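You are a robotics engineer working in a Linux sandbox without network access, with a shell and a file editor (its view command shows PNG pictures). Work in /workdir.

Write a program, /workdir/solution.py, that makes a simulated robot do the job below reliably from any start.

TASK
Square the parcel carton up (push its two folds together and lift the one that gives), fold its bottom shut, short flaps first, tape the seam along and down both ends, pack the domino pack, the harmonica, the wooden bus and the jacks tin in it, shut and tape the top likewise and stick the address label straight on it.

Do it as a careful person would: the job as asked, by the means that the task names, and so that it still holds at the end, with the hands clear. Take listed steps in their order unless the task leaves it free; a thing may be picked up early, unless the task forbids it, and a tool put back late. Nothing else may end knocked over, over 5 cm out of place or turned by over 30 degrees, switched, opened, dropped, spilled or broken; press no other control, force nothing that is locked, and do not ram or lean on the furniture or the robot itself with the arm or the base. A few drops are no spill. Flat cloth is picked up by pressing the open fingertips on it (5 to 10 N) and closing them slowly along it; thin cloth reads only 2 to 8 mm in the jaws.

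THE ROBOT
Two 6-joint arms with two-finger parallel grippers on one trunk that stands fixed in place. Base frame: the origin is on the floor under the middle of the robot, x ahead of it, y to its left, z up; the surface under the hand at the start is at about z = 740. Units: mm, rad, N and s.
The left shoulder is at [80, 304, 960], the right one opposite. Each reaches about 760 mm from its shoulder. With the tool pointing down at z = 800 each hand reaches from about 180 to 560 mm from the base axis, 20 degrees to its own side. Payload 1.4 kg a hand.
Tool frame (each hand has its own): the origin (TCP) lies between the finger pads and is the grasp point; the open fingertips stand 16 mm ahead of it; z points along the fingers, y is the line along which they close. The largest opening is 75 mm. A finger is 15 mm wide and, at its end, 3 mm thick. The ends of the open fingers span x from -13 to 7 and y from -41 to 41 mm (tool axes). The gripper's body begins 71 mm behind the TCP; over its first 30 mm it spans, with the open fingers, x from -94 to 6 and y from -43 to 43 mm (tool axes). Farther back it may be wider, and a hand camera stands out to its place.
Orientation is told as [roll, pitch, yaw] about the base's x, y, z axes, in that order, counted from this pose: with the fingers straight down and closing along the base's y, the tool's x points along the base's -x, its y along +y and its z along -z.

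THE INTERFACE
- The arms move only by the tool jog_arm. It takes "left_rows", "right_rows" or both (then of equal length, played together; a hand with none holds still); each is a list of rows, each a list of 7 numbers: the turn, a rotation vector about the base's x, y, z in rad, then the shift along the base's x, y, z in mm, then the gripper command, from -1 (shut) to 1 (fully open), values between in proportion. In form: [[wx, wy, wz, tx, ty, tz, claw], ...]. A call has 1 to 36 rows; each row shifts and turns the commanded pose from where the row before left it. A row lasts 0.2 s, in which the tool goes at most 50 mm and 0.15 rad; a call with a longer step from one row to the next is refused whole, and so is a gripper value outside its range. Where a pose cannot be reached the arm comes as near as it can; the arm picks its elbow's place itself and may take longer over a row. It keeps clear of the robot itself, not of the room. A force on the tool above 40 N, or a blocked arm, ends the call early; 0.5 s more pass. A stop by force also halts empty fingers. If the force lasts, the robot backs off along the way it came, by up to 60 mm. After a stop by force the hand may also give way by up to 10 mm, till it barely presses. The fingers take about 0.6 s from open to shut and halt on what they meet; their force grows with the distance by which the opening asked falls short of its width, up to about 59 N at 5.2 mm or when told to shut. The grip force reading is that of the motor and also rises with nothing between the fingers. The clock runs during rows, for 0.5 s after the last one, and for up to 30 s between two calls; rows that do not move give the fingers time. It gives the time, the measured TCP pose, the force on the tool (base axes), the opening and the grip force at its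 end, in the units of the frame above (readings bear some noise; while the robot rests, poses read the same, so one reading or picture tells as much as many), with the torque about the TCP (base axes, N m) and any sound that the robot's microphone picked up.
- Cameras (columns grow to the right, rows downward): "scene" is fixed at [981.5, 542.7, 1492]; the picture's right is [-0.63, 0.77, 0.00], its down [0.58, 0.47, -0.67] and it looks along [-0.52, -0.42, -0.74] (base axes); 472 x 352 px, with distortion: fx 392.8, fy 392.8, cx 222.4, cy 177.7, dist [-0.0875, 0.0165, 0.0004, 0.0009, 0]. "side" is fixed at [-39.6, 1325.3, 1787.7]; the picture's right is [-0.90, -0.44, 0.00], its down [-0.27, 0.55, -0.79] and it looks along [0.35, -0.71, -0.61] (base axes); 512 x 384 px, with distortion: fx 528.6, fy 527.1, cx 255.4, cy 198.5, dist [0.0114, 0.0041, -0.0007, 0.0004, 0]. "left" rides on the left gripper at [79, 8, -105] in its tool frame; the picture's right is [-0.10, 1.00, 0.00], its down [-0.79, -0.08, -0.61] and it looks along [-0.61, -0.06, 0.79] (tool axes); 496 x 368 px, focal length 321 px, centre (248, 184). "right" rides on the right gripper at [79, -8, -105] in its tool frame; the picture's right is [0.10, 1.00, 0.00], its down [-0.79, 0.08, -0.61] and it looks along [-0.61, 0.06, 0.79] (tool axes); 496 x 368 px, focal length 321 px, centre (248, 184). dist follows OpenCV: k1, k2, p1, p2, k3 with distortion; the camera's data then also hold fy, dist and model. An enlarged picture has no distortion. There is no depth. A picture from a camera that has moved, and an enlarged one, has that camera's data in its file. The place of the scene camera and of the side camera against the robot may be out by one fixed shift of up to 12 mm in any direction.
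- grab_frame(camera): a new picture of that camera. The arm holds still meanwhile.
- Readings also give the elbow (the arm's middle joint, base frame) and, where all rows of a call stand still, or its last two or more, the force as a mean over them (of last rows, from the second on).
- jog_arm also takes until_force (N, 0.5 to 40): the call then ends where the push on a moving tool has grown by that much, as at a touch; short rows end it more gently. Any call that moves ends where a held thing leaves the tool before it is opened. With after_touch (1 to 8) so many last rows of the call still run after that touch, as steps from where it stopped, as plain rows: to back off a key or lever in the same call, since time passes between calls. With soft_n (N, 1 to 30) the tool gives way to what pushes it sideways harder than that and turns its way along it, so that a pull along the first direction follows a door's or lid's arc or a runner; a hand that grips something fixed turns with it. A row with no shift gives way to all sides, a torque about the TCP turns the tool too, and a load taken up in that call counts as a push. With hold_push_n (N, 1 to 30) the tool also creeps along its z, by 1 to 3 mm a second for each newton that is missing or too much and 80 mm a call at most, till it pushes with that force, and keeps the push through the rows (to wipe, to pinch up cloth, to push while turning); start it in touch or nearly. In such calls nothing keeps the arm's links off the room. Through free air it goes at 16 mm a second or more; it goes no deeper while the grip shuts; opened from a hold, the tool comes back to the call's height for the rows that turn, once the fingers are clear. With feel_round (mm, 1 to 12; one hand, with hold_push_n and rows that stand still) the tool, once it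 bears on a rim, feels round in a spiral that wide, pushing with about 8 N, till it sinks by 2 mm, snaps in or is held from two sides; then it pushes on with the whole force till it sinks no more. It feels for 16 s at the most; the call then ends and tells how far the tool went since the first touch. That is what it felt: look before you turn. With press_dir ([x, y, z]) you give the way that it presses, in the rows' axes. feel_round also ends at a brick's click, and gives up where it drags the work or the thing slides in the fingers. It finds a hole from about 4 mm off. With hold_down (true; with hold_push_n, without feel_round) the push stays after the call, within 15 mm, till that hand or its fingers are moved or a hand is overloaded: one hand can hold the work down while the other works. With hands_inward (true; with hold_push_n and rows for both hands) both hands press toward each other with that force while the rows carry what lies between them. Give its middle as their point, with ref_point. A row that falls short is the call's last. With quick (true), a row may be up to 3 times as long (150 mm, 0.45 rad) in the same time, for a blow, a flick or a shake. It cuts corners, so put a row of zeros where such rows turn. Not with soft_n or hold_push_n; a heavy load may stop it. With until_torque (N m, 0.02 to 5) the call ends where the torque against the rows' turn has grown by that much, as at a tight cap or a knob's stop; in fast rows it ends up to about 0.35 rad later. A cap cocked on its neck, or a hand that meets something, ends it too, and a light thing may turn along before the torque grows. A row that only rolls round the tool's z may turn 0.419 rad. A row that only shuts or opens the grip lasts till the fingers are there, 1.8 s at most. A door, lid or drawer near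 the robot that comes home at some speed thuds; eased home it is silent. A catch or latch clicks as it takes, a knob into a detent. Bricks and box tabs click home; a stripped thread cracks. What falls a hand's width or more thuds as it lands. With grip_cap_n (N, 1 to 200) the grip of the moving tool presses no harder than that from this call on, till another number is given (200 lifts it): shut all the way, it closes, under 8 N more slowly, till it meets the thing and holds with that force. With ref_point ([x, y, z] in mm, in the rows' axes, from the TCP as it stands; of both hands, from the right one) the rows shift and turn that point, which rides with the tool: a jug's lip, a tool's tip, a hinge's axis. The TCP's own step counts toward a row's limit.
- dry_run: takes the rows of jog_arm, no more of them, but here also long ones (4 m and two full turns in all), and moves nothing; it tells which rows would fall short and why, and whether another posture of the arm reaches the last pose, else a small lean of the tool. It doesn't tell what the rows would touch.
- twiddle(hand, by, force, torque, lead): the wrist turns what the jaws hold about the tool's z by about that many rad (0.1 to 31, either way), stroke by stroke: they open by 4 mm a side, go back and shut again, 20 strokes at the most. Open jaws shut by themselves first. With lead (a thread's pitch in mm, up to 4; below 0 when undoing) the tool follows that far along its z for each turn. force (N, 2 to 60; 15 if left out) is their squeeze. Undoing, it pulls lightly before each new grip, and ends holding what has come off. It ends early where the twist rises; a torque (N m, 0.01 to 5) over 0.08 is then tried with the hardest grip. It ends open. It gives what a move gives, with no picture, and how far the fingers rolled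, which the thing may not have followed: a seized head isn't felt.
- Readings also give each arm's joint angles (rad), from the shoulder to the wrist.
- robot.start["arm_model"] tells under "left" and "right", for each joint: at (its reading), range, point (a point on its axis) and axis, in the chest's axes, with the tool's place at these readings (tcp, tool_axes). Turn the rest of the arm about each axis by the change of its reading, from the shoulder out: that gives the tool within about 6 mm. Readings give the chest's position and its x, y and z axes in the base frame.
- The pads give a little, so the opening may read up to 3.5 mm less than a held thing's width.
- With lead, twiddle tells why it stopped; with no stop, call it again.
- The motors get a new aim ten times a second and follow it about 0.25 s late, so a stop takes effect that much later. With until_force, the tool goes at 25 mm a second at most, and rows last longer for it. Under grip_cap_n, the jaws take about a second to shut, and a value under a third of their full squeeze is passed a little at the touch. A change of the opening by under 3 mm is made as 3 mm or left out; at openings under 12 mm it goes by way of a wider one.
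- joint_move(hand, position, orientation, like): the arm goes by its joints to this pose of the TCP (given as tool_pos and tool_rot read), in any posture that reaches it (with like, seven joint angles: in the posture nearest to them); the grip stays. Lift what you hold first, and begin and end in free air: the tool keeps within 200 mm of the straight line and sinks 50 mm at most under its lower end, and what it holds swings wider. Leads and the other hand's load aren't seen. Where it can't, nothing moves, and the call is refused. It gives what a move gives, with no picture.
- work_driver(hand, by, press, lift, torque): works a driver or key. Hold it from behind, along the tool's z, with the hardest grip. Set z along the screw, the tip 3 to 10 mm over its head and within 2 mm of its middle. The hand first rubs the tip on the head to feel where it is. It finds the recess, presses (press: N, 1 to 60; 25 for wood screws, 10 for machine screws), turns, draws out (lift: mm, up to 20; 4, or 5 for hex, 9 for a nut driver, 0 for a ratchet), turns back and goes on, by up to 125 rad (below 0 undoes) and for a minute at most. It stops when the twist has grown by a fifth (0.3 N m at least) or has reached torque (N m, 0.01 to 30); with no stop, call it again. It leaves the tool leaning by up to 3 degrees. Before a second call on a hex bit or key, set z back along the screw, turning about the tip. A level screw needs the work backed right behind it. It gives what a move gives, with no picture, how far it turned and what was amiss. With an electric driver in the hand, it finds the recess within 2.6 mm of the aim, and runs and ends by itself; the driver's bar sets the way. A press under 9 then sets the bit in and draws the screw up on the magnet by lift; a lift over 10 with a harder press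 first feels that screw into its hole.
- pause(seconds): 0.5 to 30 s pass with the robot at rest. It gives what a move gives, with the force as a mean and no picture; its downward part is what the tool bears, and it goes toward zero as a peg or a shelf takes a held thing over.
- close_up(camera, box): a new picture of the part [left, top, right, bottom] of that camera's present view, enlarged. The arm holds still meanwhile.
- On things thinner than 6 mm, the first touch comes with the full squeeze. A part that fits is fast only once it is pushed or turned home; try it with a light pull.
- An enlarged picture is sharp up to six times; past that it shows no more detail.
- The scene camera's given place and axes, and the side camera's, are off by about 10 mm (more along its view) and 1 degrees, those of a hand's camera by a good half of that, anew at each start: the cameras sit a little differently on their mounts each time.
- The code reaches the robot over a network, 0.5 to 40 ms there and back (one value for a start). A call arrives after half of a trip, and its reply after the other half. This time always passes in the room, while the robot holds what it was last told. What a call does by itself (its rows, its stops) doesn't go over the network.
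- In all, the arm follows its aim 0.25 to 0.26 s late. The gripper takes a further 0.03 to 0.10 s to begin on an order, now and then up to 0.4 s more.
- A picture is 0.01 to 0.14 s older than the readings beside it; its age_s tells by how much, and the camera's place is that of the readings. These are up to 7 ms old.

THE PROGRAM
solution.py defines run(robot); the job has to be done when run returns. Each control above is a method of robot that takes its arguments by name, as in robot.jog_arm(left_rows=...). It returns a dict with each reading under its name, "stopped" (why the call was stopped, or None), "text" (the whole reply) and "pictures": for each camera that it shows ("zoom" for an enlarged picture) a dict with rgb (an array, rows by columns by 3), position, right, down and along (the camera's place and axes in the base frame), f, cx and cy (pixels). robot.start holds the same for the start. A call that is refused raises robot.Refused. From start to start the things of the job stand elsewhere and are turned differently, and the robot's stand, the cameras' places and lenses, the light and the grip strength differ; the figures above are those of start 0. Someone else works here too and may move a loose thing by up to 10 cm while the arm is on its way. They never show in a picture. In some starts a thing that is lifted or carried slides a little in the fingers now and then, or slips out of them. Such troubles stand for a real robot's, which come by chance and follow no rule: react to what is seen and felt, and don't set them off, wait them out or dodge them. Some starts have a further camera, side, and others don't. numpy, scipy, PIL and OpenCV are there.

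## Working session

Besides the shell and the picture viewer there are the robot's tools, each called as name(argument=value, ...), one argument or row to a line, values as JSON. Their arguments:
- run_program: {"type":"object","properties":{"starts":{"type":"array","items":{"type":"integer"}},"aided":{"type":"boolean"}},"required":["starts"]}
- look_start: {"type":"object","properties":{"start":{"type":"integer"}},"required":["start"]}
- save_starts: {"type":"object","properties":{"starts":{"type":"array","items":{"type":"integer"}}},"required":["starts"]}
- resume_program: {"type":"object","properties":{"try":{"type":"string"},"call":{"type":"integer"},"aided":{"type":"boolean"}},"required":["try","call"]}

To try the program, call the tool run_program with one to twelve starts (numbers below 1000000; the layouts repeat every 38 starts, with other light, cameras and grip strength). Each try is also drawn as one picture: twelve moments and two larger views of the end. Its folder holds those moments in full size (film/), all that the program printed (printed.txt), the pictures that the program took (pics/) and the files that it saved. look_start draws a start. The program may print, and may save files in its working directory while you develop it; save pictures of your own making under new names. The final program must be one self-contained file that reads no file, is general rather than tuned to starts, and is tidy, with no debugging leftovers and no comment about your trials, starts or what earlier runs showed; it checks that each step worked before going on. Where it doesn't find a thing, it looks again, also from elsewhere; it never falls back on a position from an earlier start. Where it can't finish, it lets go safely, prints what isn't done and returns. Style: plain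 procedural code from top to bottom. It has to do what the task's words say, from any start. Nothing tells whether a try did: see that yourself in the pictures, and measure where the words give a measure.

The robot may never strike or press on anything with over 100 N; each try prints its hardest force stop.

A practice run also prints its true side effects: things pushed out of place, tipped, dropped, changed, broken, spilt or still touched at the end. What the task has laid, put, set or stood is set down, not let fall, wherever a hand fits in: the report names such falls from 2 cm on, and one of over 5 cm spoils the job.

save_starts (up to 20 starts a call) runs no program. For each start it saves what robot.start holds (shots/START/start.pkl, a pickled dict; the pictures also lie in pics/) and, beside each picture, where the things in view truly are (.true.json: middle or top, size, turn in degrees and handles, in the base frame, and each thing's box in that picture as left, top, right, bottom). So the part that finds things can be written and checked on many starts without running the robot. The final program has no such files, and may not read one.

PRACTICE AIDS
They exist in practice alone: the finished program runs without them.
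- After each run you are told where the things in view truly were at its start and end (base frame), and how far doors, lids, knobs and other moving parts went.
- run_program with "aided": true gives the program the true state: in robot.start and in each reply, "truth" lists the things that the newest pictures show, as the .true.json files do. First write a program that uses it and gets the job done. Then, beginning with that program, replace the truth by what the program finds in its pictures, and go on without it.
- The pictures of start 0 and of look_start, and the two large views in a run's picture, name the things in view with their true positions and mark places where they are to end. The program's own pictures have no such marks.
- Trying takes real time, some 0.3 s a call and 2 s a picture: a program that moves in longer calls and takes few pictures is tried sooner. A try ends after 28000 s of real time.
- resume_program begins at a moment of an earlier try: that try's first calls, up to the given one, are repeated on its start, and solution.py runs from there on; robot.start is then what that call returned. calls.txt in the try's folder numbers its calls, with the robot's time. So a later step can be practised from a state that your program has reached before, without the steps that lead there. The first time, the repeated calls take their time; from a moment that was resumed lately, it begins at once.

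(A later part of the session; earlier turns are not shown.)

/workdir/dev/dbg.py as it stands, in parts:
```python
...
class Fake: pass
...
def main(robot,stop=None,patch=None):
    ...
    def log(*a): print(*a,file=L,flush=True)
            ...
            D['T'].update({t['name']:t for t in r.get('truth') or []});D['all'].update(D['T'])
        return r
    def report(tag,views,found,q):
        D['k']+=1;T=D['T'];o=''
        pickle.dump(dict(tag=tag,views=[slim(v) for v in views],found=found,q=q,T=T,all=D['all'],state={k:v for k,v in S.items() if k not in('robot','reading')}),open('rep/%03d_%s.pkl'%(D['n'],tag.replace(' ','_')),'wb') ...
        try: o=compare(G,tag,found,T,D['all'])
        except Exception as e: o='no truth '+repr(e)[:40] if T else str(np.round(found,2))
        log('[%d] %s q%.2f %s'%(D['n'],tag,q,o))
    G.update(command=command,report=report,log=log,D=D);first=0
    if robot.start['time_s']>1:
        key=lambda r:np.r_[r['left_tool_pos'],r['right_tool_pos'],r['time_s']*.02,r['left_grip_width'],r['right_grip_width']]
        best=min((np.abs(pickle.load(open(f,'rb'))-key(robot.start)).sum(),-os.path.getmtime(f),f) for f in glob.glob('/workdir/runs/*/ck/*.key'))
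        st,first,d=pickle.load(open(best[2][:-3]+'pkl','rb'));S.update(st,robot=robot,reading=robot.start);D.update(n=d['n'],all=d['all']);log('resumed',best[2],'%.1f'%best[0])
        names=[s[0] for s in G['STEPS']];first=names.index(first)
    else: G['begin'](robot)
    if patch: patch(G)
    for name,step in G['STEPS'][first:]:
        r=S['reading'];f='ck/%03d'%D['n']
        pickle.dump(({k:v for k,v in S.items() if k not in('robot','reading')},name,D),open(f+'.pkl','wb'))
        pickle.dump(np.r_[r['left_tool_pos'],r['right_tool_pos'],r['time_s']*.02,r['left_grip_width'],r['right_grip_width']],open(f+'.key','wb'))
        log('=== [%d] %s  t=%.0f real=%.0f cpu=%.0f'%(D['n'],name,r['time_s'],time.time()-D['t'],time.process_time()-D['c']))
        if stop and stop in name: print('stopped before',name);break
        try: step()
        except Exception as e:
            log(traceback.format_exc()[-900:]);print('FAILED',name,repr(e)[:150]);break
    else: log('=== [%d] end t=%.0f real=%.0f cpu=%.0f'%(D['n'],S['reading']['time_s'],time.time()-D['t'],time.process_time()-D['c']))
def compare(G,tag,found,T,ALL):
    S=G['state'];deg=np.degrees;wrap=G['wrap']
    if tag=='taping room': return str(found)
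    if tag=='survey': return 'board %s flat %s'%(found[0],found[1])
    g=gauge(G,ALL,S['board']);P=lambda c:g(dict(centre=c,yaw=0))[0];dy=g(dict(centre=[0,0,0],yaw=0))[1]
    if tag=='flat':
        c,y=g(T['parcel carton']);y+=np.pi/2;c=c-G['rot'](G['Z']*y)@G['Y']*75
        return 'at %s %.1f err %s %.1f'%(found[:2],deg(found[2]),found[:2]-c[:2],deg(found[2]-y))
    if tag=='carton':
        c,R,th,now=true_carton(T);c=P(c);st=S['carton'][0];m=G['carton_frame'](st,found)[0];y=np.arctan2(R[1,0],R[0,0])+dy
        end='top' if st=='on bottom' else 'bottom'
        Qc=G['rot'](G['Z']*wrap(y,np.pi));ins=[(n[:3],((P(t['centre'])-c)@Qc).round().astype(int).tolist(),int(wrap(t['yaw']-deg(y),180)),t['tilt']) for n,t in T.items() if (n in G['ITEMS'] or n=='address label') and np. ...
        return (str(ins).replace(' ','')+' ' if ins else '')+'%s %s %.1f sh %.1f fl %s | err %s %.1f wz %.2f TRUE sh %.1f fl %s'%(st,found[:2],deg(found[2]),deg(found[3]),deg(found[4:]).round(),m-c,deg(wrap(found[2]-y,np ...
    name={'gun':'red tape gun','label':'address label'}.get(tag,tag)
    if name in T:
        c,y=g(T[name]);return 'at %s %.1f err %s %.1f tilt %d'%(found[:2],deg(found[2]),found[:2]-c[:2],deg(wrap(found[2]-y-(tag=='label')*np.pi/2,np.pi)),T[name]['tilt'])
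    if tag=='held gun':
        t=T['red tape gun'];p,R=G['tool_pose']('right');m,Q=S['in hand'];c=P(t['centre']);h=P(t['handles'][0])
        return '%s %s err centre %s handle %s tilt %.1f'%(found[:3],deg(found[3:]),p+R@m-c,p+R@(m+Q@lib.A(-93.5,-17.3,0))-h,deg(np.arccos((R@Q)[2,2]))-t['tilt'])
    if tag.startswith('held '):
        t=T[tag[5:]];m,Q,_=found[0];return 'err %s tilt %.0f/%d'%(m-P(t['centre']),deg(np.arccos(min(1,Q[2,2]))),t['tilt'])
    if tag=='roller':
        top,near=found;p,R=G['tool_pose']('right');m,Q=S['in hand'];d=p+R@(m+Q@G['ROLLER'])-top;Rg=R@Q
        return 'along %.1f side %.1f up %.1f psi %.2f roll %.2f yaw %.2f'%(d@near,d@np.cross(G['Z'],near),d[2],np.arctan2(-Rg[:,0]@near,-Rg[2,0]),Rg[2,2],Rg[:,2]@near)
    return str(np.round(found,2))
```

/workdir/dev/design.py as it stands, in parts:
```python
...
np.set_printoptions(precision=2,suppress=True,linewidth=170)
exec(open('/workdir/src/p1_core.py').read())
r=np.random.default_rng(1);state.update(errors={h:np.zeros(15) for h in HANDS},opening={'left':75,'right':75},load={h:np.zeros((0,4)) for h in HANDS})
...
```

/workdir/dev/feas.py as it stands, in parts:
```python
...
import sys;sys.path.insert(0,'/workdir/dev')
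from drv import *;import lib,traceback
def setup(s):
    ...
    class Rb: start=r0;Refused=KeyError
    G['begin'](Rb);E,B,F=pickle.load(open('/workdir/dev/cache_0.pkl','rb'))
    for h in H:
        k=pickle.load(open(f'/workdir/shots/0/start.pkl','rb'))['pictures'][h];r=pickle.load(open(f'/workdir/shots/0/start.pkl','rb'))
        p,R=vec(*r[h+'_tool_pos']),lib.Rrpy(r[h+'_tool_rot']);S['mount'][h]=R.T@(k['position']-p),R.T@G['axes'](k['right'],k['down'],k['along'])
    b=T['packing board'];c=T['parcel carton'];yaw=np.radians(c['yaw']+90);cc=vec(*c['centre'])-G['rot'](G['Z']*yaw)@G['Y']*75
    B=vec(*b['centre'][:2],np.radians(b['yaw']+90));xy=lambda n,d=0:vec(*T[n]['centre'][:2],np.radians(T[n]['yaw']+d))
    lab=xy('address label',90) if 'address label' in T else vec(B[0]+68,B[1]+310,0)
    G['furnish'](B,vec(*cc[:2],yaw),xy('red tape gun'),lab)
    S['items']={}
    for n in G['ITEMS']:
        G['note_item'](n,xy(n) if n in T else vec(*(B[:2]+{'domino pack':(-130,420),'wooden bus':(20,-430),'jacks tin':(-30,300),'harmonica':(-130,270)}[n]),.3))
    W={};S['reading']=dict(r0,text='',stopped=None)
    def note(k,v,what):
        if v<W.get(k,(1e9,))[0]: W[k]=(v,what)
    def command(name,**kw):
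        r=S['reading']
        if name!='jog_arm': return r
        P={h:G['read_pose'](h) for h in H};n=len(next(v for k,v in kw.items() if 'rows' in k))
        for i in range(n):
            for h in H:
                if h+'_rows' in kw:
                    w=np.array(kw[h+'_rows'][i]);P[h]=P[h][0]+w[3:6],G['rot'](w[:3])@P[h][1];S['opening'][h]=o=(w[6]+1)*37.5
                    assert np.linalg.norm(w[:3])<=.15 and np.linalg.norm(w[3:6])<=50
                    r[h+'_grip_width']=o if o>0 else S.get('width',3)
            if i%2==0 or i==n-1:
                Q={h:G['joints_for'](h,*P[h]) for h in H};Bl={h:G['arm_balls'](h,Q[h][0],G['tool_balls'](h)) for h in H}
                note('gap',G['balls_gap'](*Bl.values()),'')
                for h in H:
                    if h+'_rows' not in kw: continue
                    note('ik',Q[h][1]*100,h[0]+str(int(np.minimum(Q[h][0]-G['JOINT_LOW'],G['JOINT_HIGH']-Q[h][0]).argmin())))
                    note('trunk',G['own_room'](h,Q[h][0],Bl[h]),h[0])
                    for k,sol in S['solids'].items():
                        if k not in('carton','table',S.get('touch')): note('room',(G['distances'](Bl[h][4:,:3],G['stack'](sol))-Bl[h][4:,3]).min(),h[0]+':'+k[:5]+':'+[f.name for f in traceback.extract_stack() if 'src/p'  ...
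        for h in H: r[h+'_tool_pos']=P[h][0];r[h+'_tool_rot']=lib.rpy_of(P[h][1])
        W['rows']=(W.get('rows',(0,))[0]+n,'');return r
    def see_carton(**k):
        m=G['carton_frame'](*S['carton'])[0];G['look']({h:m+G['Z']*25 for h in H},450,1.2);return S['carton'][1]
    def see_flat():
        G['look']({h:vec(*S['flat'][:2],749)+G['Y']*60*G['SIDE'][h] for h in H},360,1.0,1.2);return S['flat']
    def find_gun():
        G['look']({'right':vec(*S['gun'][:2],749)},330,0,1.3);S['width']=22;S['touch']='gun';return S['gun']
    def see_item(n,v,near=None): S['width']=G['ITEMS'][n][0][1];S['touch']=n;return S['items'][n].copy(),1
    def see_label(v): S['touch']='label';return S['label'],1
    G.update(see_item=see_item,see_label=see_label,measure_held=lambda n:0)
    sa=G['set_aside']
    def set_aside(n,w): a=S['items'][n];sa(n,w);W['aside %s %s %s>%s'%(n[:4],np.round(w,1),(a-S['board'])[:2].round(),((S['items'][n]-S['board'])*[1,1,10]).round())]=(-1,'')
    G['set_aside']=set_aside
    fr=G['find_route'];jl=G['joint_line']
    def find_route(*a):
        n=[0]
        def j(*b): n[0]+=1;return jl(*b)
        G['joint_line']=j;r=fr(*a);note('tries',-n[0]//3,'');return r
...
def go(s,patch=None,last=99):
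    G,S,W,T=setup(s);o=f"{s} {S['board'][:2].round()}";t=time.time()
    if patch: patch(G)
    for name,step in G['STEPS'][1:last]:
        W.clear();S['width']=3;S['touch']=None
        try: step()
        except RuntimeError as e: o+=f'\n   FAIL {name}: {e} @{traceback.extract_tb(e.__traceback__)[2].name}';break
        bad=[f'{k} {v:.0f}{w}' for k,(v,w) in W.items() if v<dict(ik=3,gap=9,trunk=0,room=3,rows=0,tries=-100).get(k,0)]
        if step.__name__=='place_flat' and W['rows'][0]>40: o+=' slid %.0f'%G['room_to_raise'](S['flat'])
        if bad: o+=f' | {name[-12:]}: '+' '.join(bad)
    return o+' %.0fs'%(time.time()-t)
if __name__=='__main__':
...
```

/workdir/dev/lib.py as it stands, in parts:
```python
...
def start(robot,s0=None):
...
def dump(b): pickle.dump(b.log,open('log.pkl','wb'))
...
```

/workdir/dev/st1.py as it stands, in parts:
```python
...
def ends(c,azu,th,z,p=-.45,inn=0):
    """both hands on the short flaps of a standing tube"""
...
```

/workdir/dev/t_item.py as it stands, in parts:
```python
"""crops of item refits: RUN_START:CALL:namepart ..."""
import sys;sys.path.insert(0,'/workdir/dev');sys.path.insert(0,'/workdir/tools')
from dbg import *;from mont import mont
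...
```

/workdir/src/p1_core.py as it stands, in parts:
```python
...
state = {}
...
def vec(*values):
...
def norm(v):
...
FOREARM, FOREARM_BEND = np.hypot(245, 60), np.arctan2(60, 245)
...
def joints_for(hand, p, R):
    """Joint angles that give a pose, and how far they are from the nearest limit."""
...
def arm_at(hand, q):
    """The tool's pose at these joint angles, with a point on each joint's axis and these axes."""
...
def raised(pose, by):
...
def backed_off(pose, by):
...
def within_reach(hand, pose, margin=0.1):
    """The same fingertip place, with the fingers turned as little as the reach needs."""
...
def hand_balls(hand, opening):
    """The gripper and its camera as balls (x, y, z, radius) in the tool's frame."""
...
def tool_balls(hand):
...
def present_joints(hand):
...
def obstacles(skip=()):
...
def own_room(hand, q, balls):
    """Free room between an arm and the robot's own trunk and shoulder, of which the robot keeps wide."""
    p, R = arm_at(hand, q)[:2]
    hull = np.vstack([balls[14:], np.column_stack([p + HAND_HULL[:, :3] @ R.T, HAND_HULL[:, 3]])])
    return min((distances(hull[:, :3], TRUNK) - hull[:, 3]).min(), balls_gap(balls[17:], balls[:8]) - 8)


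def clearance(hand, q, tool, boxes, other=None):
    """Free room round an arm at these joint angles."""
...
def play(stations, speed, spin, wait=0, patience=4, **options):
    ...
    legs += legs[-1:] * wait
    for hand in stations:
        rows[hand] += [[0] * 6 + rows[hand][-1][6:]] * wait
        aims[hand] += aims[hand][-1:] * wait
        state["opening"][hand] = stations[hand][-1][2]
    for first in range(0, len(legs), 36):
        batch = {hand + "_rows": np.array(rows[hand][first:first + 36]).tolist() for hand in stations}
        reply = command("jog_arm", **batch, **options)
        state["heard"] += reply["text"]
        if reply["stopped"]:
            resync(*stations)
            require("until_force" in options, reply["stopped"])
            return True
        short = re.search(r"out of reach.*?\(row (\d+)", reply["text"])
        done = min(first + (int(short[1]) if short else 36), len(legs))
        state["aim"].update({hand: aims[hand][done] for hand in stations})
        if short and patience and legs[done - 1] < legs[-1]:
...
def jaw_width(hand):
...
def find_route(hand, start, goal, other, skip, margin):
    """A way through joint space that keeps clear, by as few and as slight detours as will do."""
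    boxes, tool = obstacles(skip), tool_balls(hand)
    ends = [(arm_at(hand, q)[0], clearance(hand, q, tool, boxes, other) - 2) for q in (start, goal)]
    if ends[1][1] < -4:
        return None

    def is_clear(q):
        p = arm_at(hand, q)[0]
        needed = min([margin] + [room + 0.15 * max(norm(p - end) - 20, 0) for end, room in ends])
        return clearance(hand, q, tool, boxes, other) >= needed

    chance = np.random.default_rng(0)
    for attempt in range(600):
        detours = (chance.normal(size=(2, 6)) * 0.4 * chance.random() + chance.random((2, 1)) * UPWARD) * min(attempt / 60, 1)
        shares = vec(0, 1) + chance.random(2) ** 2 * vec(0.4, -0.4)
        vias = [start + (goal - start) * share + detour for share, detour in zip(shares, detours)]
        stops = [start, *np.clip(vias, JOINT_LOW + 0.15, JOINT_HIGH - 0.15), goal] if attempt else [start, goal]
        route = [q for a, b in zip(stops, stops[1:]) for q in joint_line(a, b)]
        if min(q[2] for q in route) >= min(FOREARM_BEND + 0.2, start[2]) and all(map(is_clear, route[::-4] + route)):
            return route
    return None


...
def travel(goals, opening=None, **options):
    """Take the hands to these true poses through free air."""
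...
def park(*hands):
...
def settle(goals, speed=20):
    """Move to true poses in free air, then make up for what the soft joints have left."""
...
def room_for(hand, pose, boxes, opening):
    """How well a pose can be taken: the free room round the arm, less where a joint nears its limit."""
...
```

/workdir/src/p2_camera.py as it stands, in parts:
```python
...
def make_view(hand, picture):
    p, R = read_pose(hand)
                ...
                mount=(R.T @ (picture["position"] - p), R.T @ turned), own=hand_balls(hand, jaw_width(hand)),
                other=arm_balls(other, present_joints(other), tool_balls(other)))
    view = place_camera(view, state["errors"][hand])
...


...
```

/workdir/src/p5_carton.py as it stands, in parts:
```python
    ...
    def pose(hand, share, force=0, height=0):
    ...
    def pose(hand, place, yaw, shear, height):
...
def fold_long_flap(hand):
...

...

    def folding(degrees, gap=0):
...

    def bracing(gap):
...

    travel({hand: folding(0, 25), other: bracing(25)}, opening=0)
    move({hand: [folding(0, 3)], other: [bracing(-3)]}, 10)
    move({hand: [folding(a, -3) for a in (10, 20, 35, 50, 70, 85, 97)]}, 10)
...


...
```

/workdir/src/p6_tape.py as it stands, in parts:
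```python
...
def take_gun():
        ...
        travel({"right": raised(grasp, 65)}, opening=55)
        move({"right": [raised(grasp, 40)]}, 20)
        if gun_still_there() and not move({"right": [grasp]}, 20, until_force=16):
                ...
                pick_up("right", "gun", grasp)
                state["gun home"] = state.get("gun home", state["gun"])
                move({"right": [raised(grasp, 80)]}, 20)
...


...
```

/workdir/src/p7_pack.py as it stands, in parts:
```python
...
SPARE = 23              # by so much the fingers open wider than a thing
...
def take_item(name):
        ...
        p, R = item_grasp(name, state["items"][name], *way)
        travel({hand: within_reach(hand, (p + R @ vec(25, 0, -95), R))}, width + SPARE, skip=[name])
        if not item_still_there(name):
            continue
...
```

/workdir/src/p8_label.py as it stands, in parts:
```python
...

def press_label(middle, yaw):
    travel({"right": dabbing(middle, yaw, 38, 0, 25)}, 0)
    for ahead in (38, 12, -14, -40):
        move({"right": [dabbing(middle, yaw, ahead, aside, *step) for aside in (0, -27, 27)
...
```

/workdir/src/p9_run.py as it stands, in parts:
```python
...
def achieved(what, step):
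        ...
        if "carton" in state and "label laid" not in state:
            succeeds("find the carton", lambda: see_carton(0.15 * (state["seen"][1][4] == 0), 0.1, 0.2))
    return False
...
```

```bash
cd /workdir; export OMP_NUM_THREADS=1; cat > tools/ed.py <<'E'
"""helpers for editing src parts from a script"""
def path(f): return f if '/' in f else '/workdir/src/'+f
def edit(f,*pairs):
    s=open(path(f)).read()
    for a,b in pairs:
        assert s.count(a)==1,(f,a[:60],s.count(a));s=s.replace(a,b)
    open(path(f),'w').write(s)
def between(f,a,b=None):
    s=open(path(f)).read();i=s.index(a);return s[i:s.index(b,i)] if b else s[i:]
E
python3 - <<'E'
import sys;sys.path.insert(0,'tools')
from ed import *
edit('p1_core.py',('state["heard"] += reply["text"]','state["heard"] += " ".join(re.findall(r"heard:.*", reply["text"]))'))
edit('p2_camera.py',('present_joints(other), tool_balls(other)))','present_joints(other), hand_balls(other, jaw_width(other))))'))
edit('p6_tape.py',('state["gun home"] = state.get("gun home", state["gun"])','state.setdefault("gun home", state["gun"])'),('raised(grasp, 40)','raised(grasp, 48)'))
edit('p9_run.py',('see_carton(0.15 * (state["seen"][1][4] == 0), 0.1, 0.2)','see_carton(0.1, 0.1, 0.2)'))
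edit('dev/dbg.py',
("q=q,T=T,all=D['all'],state={k:v for k,v in S.items() if k not in('robot','reading')}","q=q,T=T,all=D['all'],state={k:v for k,v in S.items() if k not in('robot','reading','views')}"),
("pickle.dump(({k:v for k,v in S.items() if k not in('robot','reading')}","pickle.dump(({k:v for k,v in S.items() if k not in('robot','reading','views')}"),
("        D['k']+=1;T=D['T'];o=''\n","        D['k']+=1;T=D['T'];o=''\n        if tag=='carton': D['st'],found=found\n"),
("pickle.dump(dict(tag=tag,","pickle.dump(dict(tag=tag,st=D.get('st'),"),
("st=S['carton'][0];m=","st=G['D']['st'];m="),
("""        try: step()
        except Exception as e:
            log(traceback.format_exc()[-900:]);print('FAILED',name,repr(e)[:150]);break
""","""        try:
            if not G['achieved'](name,step): print('FAILED',name);break
        except Exception as e:
            log(traceback.format_exc()[-900:]);print('CRASH',name,repr(e)[:150]);break
"""),
("    G.update(command=command,","""    def say(*a):
        t=' '.join(map(str,a));tb=sys.exc_info()[2];print('[%d]'%D['n'],t[:130])
        log('!! [%d]'%D['n'],t[:400],*(['%s:%d'%(f.name,f.lineno) for f in traceback.extract_tb(tb)[1:]] if tb else []))
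    G.update(print=say,command=command,"""),
("    if tag=='taping room':","    if tag in('seam','hanging label'): return str(np.round(np.array(found)*(100 if tag=='seam' else [1,1,57.3])))\n    if tag=='taping room':"),
("found[2]-y-(tag=='label')*np.pi/2","found[2]-y-(tag=='label')*np.pi/2"))
edit('dev/feas.py',
("G['furnish'](B,vec(","S['board']=B;G['furnish'](vec("),
("    def see_carton(**k):\n","    def see_carton(*a,**k):\n"),
("{h:vec(*S['flat'][:2],749)+G['Y']*60*G['SIDE'][h] for h in H},360,1.0,1.2);return S['flat']","{h:vec(*G['flat_place']()[:2],749)+G['Y']*60*G['SIDE'][h] for h in H},360,1.0,1.2);return G['flat_place']()"),
("def set_aside(n,w): a=S['items'][n];sa(n,w);","def set_aside(n): a=S['items'][n];w=S['way'];sa(n);"),
("        if step.__name__=='place_flat' and W['rows'][0]>40: o+=' slid %.0f'%G['room_to_raise'](S['flat'])\n",""),
("        if bad: o+=","        if bad: o+="),
("        for h in H: r[h+'_tool_pos']","        S['heard']+='rip'\n        for h in H: r[h+'_tool_pos']"),
("measure_held=lambda n:0)","""measure_held=lambda n:0,gun_still_there=lambda:1,seam_taped=lambda:1,print=lambda *a:0,signal=lambda *a:0,fit_shape=lambda v,s,sh,g,sp:(g,1))
    bw=G['best_way']
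    def best_way(n,f):
        w=bw(n,f);note('grasp',G['room_at_item'](n,G['item_grasp'](n,f,*w),G['obstacles']([n])),n[:4]);return w
    G['best_way']=best_way"""),
("dict(ik=3,gap=9,","dict(grasp=4,ik=3,gap=6,"))
E
cd dev; timeout 560 python3 feas.py 0 1 2 3 4 5 6 7 8 9 10 11 12 13 14 15 16 17 18 19 20 21 22 23 24 25 26 27 28 29 30 31 32 33 34 35 36 37 > /tmp/feas.txt; wc -l /tmp/feas.txt; sed -E 's/aside [a-z]+ \[[^]]*\] \[[^]]*\]>\[[^]]*\] -1//g; s/\| [^:|]*: +(\||[0-9]+s$)/\1/g; s/\| [^:|]*: +(\||[0-9]+s$)/\1/g' /tmp/feas.txt | cut -c1-220 | grep -v '\] *[0-9]*s$'
```

```text
76 /tmp/feas.txt
0 [518.  73.] | n for taping: ik 0r3 | e wooden bus: 
   FAIL stick the label on: there is no free way for the right hand @press_label 23s
1 [412.  78.] | s long flaps: room 2r:gun:travel_joints849.0
   FAIL stick the label on: there is no free way for the right hand @press_label 20s
2 [420. -70.] | s long flaps: tries -182 ik -210l3
   FAIL stick the label on: there is no free way for the right hand @press_label 22s
3 [506.  -6.] | e wooden bus: 
   FAIL stick the label on: there is no free way for the right hand @press_label 21s
4 [455.  30.] | s long flaps: room -1r:gun:travel_joints849.0
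   FAIL stick the label on: there is no free way for the right hand @press_label 20s
5 [488.  37.] | s long flaps: room 1r:gun:travel_joints849.0
   FAIL stick the label on: there is no free way for the right hand @press_label 25s
6 [511.  28.] | e wooden bus: 
   FAIL stick the label on: there is no free way for the right hand @press_label 20s
7 [507.  94.] | n for taping: ik -0r3 | he jacks tin: 
   FAIL stick the label on: there is no free way for the right hand @press_label 23s
8 [458. -68.] | s long flaps: tries -115
   FAIL stick the label on: there is no free way for the right hand @press_label 23s
9 [499. -84.] | ar the board: 
   FAIL stick the label on: there is no free way for the right hand @press_label 21s
10 [467.  84.] | n for taping: ik 2r3 | s long flaps: room -1r:gun:travel_joints849.0
   FAIL stick the label on: there is no free way for the right hand @press_label 21s
11 [455. -81.] | ar the board: ik 2l3 | s long flaps: tries -182 ik -210l3
   FAIL stick the label on: there is no free way for the right hand @press_label 20s
12 [419.  79.] | he jacks tin: 
   FAIL stick the label on: there is no free way for the right hand @press_label 26s
13 [505.  30.] | s long flaps: room 2r:gun:travel_joints849.0
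   FAIL stick the label on: there is no free way for the right hand @press_label 21s
14 [351.  45.] | e the bottom: trunk -7r | tape the top: trunk -7r
   FAIL stick the label on: there is no free way for the right hand @press_label 22s
15 [508.  79.] | s long flaps: room 3r:gun:travel_joints849.0
   FAIL stick the label on: there is no free way for the right hand @press_label 20s
16 [505. -70.]
   FAIL stick the label on: there is no free way for the right hand @press_label 19s
17 [509. -33.] | he jacks tin: 
   FAIL stick the label on: there is no free way for the right hand @press_label 21s
18 [405. -70.] | s long flaps: tries -182 ik -210l3
   FAIL stick the label on: there is no free way for the right hand @press_label 18s
19 [ 456. -111.] | s long flaps: tries -182 ik -210l3
   FAIL stick the label on: there is no free way for the right hand @press_label 18s
20 [410.  39.]
   FAIL stick the label on: there is no free way for the right hand @press_label 16s
21 [410.  84.] | n for taping: ik 2r3 | s long flaps: room 2r:gun:travel_joints849.0
   FAIL stick the label on: there is no free way for the right hand @press_label 17s
22 [460. -10.] | s long flaps: tries -115
   FAIL stick the label on: there is no free way for the right hand @press_label 15s
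23 [ 455. -120.] | s long flaps: tries -182 ik -210l3
   FAIL stick the label on: there is no free way for the right hand @press_label 16s
24 [455. -70.] | s long flaps: tries -115
   FAIL stick the label on: there is no free way for the right hand @press_label 17s
25 [452. -13.] | s long flaps: tries -115
   FAIL stick the label on: there is no free way for the right hand @press_label 15s
26 [456. -20.] | s long flaps: tries -115
   FAIL stick the label on: there is no free way for the right hand @press_label 14s
27 [ 496. -107.] | he jacks tin: 
   FAIL stick the label on: there is no free way for the right hand @press_label 18s
28 [505. -20.]
   FAIL stick the label on: there is no free way for the right hand @press_label 14s
29 [401. -73.]
   FAIL pack the jacks tin: there is no free way for the left hand @pack 10s
30 [455.  30.] | s long flaps: room -1r:gun:travel_joints849.0
   FAIL stick the label on: there is no free way for the right hand @press_label 15s
31 [405.  80.] | ise the fold: trunk -3l | s long flaps: room 3r:gun:travel_joints849.0
   FAIL stick the label on: there is no free way for the right hand @press_label 17s
32 [463.  96.] | s long flaps: room -1r:gun:travel_joints848.0
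   FAIL stick the label on: there is no free way for the right hand @press_label 16s
33 [541.  23.]
   FAIL stick the label on: there is no free way for the right hand @press_label 14s
34 [516. -71.] | e wooden bus: 
   FAIL stick the label on: there is no free way for the right hand @press_label 18s
35 [403. -80.] | he harmonica: room 2l:feede:grip774.0  | s long flaps: tries -244 ik -210l3
   FAIL stick the label on: there is no free way for the right hand @press_label 22s
36 [418. -73.] | ar the board: ik 3l3  | s long flaps: tries -182 ik -210l3
   FAIL stick the label on: there is no free way for the right hand @press_label 22s
37 [406.  -9.] | s long flaps: tries -115
   FAIL stick the label on: there is no free way for the right hand @press_label 15s
```

```bash
cd /workdir/dev; export OMP_NUM_THREADS=1; python3 - <<'E'
import sys;sys.path.insert(0,'/workdir/tools')
from ed import *
edit('p8_label.py',('def press_label(middle, yaw):\n','def press_label(middle, yaw):\n    park("left")\n'))
E
cat > /tmp/b.py <<'E'
import sys;sys.path.insert(0,'/workdir/dev')
import feas,numpy as np,traceback
np.set_printoptions(precision=2,suppress=True)
def patch(G):
    fr=G['find_route'];S=G['state']
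    def f(hand,a,b,other,skip,margin):
        import time;t=time.time();r=fr(hand,a,b,other,skip,margin);t=time.time()-t
        if t>.8 or r is None:
            tool=G['tool_balls'](hand);o=''
            for q in(a,b):
                B=G['arm_balls'](hand,q,tool);d={k[:5]:round((G['distances'](B[4:,:3],G['stack'](v))-B[4:,3]).min()) for k,v in S['solids'].items() if k not in skip};d['own']=round(G['own_room'](hand,q,B));d['other']=round(G['balls_gap'](B,other)-25)
                o+=f" {q} {({k:v for k,v in d.items() if v<20})}"
            print(hand,[x.name for x in traceback.extract_stack() if 'src/p' in x.filename and 'travel' not in x.name][-1],r is not None,'%.1fs'%t,o)
        return r
    G['find_route']=f
for s in map(int,sys.argv[1:]): print(feas.go(s,patch)[-90:])
E
timeout 200 python3 /tmp/b.py 29 2
```

```text
left take_item False 0.0s  [ 0.12 -0.04  1.65  1.41  0.88  0.72] {} [ 0.35 -0.29  2.88 -0.18  1.81  0.26] {'own': -15}
left take_item False 0.0s  [ 0.12 -0.04  1.65  1.41  0.88  0.72] {} [ 0.35 -0.29  2.88 -0.18  1.81  0.26] {'own': -15}
9 [401. -73.]
   FAIL pack the jacks tin: there is no free way for the left hand @pack 10s
left look False 0.0s  [-0.3  -0.05  1.55  1.3   1.57 -0.  ] {} [0.44 0.49 1.16 1.32 1.06 1.2 ] {'other': -27}
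1 | s long flaps: tries -182 ik -210l3 | the label on: room -27l:feede:take_label840.0 18s
```

```bash
cd /workdir/dev; export OMP_NUM_THREADS=1; sed -i 's/if t>.8 or r is None:/if r and min(G["joints_for"](hand,*G["arm_at"](hand,q)[:2])[1] for q in r)<-.5: print(np.array(r[::len(r)\/\/5]));t=9\n        if t>.8 or r is None:/' /tmp/b.py; timeout 200 python3 /tmp/b.py 2
```

```text
[[ 0.87 -0.09  1.56  1.11  1.83 -1.23]
 [ 0.87 -0.76  1.3   1.14  1.68 -0.79]
 [ 0.65 -0.37  1.6   0.53  1.37 -0.37]
 [ 0.44  0.03  1.89 -0.08  1.06  0.05]
 [ 0.22  0.42  2.19 -0.7   0.75  0.47]
 [ 0.34  0.64  2.52 -1.24  0.96  1.2 ]]
left fold_long_flap True 9.0s  [ 0.87 -0.05  1.57  1.1   1.83 -1.26] {} [ 0.37  0.66  2.55 -1.29  1.    1.29] {'carto': 11}
left look False 0.0s  [-0.3  -0.05  1.55  1.3   1.57 -0.  ] {} [0.44 0.49 1.16 1.32 1.06 1.2 ] {'other': -27}
1 | s long flaps: tries -182 ik -210l3 | the label on: room -27l:feede:take_label840.0 18s
```

```bash
cd /workdir/dev; export OMP_NUM_THREADS=1; python3 - <<'E'
import sys;sys.path.insert(0,'/workdir/tools')
from ed import *
edit('p1_core.py',
('''        p = arm_at(hand, q)[0]
        needed = min([margin] + [room + 0.15 * max(norm(p - end) - 20, 0) for end, room in ends])
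        return clearance(hand, q, tool, boxes, other) >= needed
''','''        p, R = arm_at(hand, q)[:2]
        needed = min([margin] + [room + 0.15 * max(norm(p - end) - 20, 0) for end, room in ends])
        return clearance(hand, q, tool, boxes, other) >= needed and joints_for(hand, p, R)[1] > least
'''),
('''    if ends[1][1] < -4:''','''    least = min(joints_for(hand, *arm_at(hand, start)[:2])[1], 0) - 0.05
    if ends[1][1] < -4:'''),
('if min(q[2] for q in route) >= min(FOREARM_BEND + 0.2, start[2]) and all(map(is_clear, route[::-4] + route)):','if all(map(is_clear, route[::-4] + route)):'),
('for attempt in range(600):','for attempt in range(1500):'))
edit('p7_pack.py',
('''        travel({hand: within_reach(hand, (p + R @ vec(25, 0, -95), R))}, width + SPARE, skip=[name])
''','''        hovers = within_reach(hand, (p + R @ vec(25, 0, -95), R)), backed_off((p, R), 60)
        hover = max(hovers, key=lambda pose: min(room_for(hand, pose, obstacles([name]), width + SPARE), 8))
        travel({hand: hover}, width + SPARE, skip=[name])
'''))
edit('../dev/feas.py' if 0 else '/workdir/dev/feas.py',("if k not in('carton','table',S.get('touch'))","if k not in('carton','table',S.get('touch'),S.get('touch')=='label' and 'feeder')"),
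("    return o+' %.0fs'%(time.time()-t)","    return o"),("if bad: o+=","bad=[b for b in bad if 'aside' not in b or os.environ.get('ASIDE')]\n        if bad: o+="),("import lib,traceback","import lib,traceback,os"))
E
timeout 560 python3 feas.py 29 2 35 11 14 7 23 31 | cut -c1-200
```

```text
29 [401. -73.] | s long flaps: tries -262
2 [420. -70.] | s long flaps: tries -262
35 [403. -80.] | he harmonica: room 2l:feede:grip774.0 | s long flaps: tries -262
11 [455. -81.] | ar the board: ik 2l3 | s long flaps: tries -262
14 [351.  45.] | e the bottom: trunk -7r | tape the top: trunk -7r
7 [507.  94.] | n for taping: ik -0r3 | the label on: tries -280
23 [ 455. -120.] | s long flaps: tries -262 | the label on: ik 3l3
31 [405.  80.] | ise the fold: trunk -3l | s long flaps: room 3r:gun:travel_joints849.0 | the label on: tries -280
```

```bash
cd /workdir/dev; export OMP_NUM_THREADS=1; python3 - <<'E'
import sys;sys.path.insert(0,'/workdir/tools')
from ed import *
edit('p5_carton.py',
('''    travel({hand: folding(0, 25), other: bracing(25)}, opening=0)
''','''    travel({each: pose(each, 0, 85, 30, 0.95) for each in HANDS}, opening=0)
    settle({hand: folding(0, 25), other: bracing(25)}, 30)
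'''))
E
timeout 560 python3 feas.py 29 2 10 4 23 33 | cut -c1-200
```

```text
29 [401. -73.]
2 [420. -70.]
10 [467.  84.] | n for taping: ik 2r3 | s long flaps: room -1r:gun:travel_joints849.0 | the label on: tries -280
4 [455.  30.] | s long flaps: room -1r:gun:travel_joints849.0
23 [ 455. -120.] | the label on: ik 3l3
33 [541.  23.]
```

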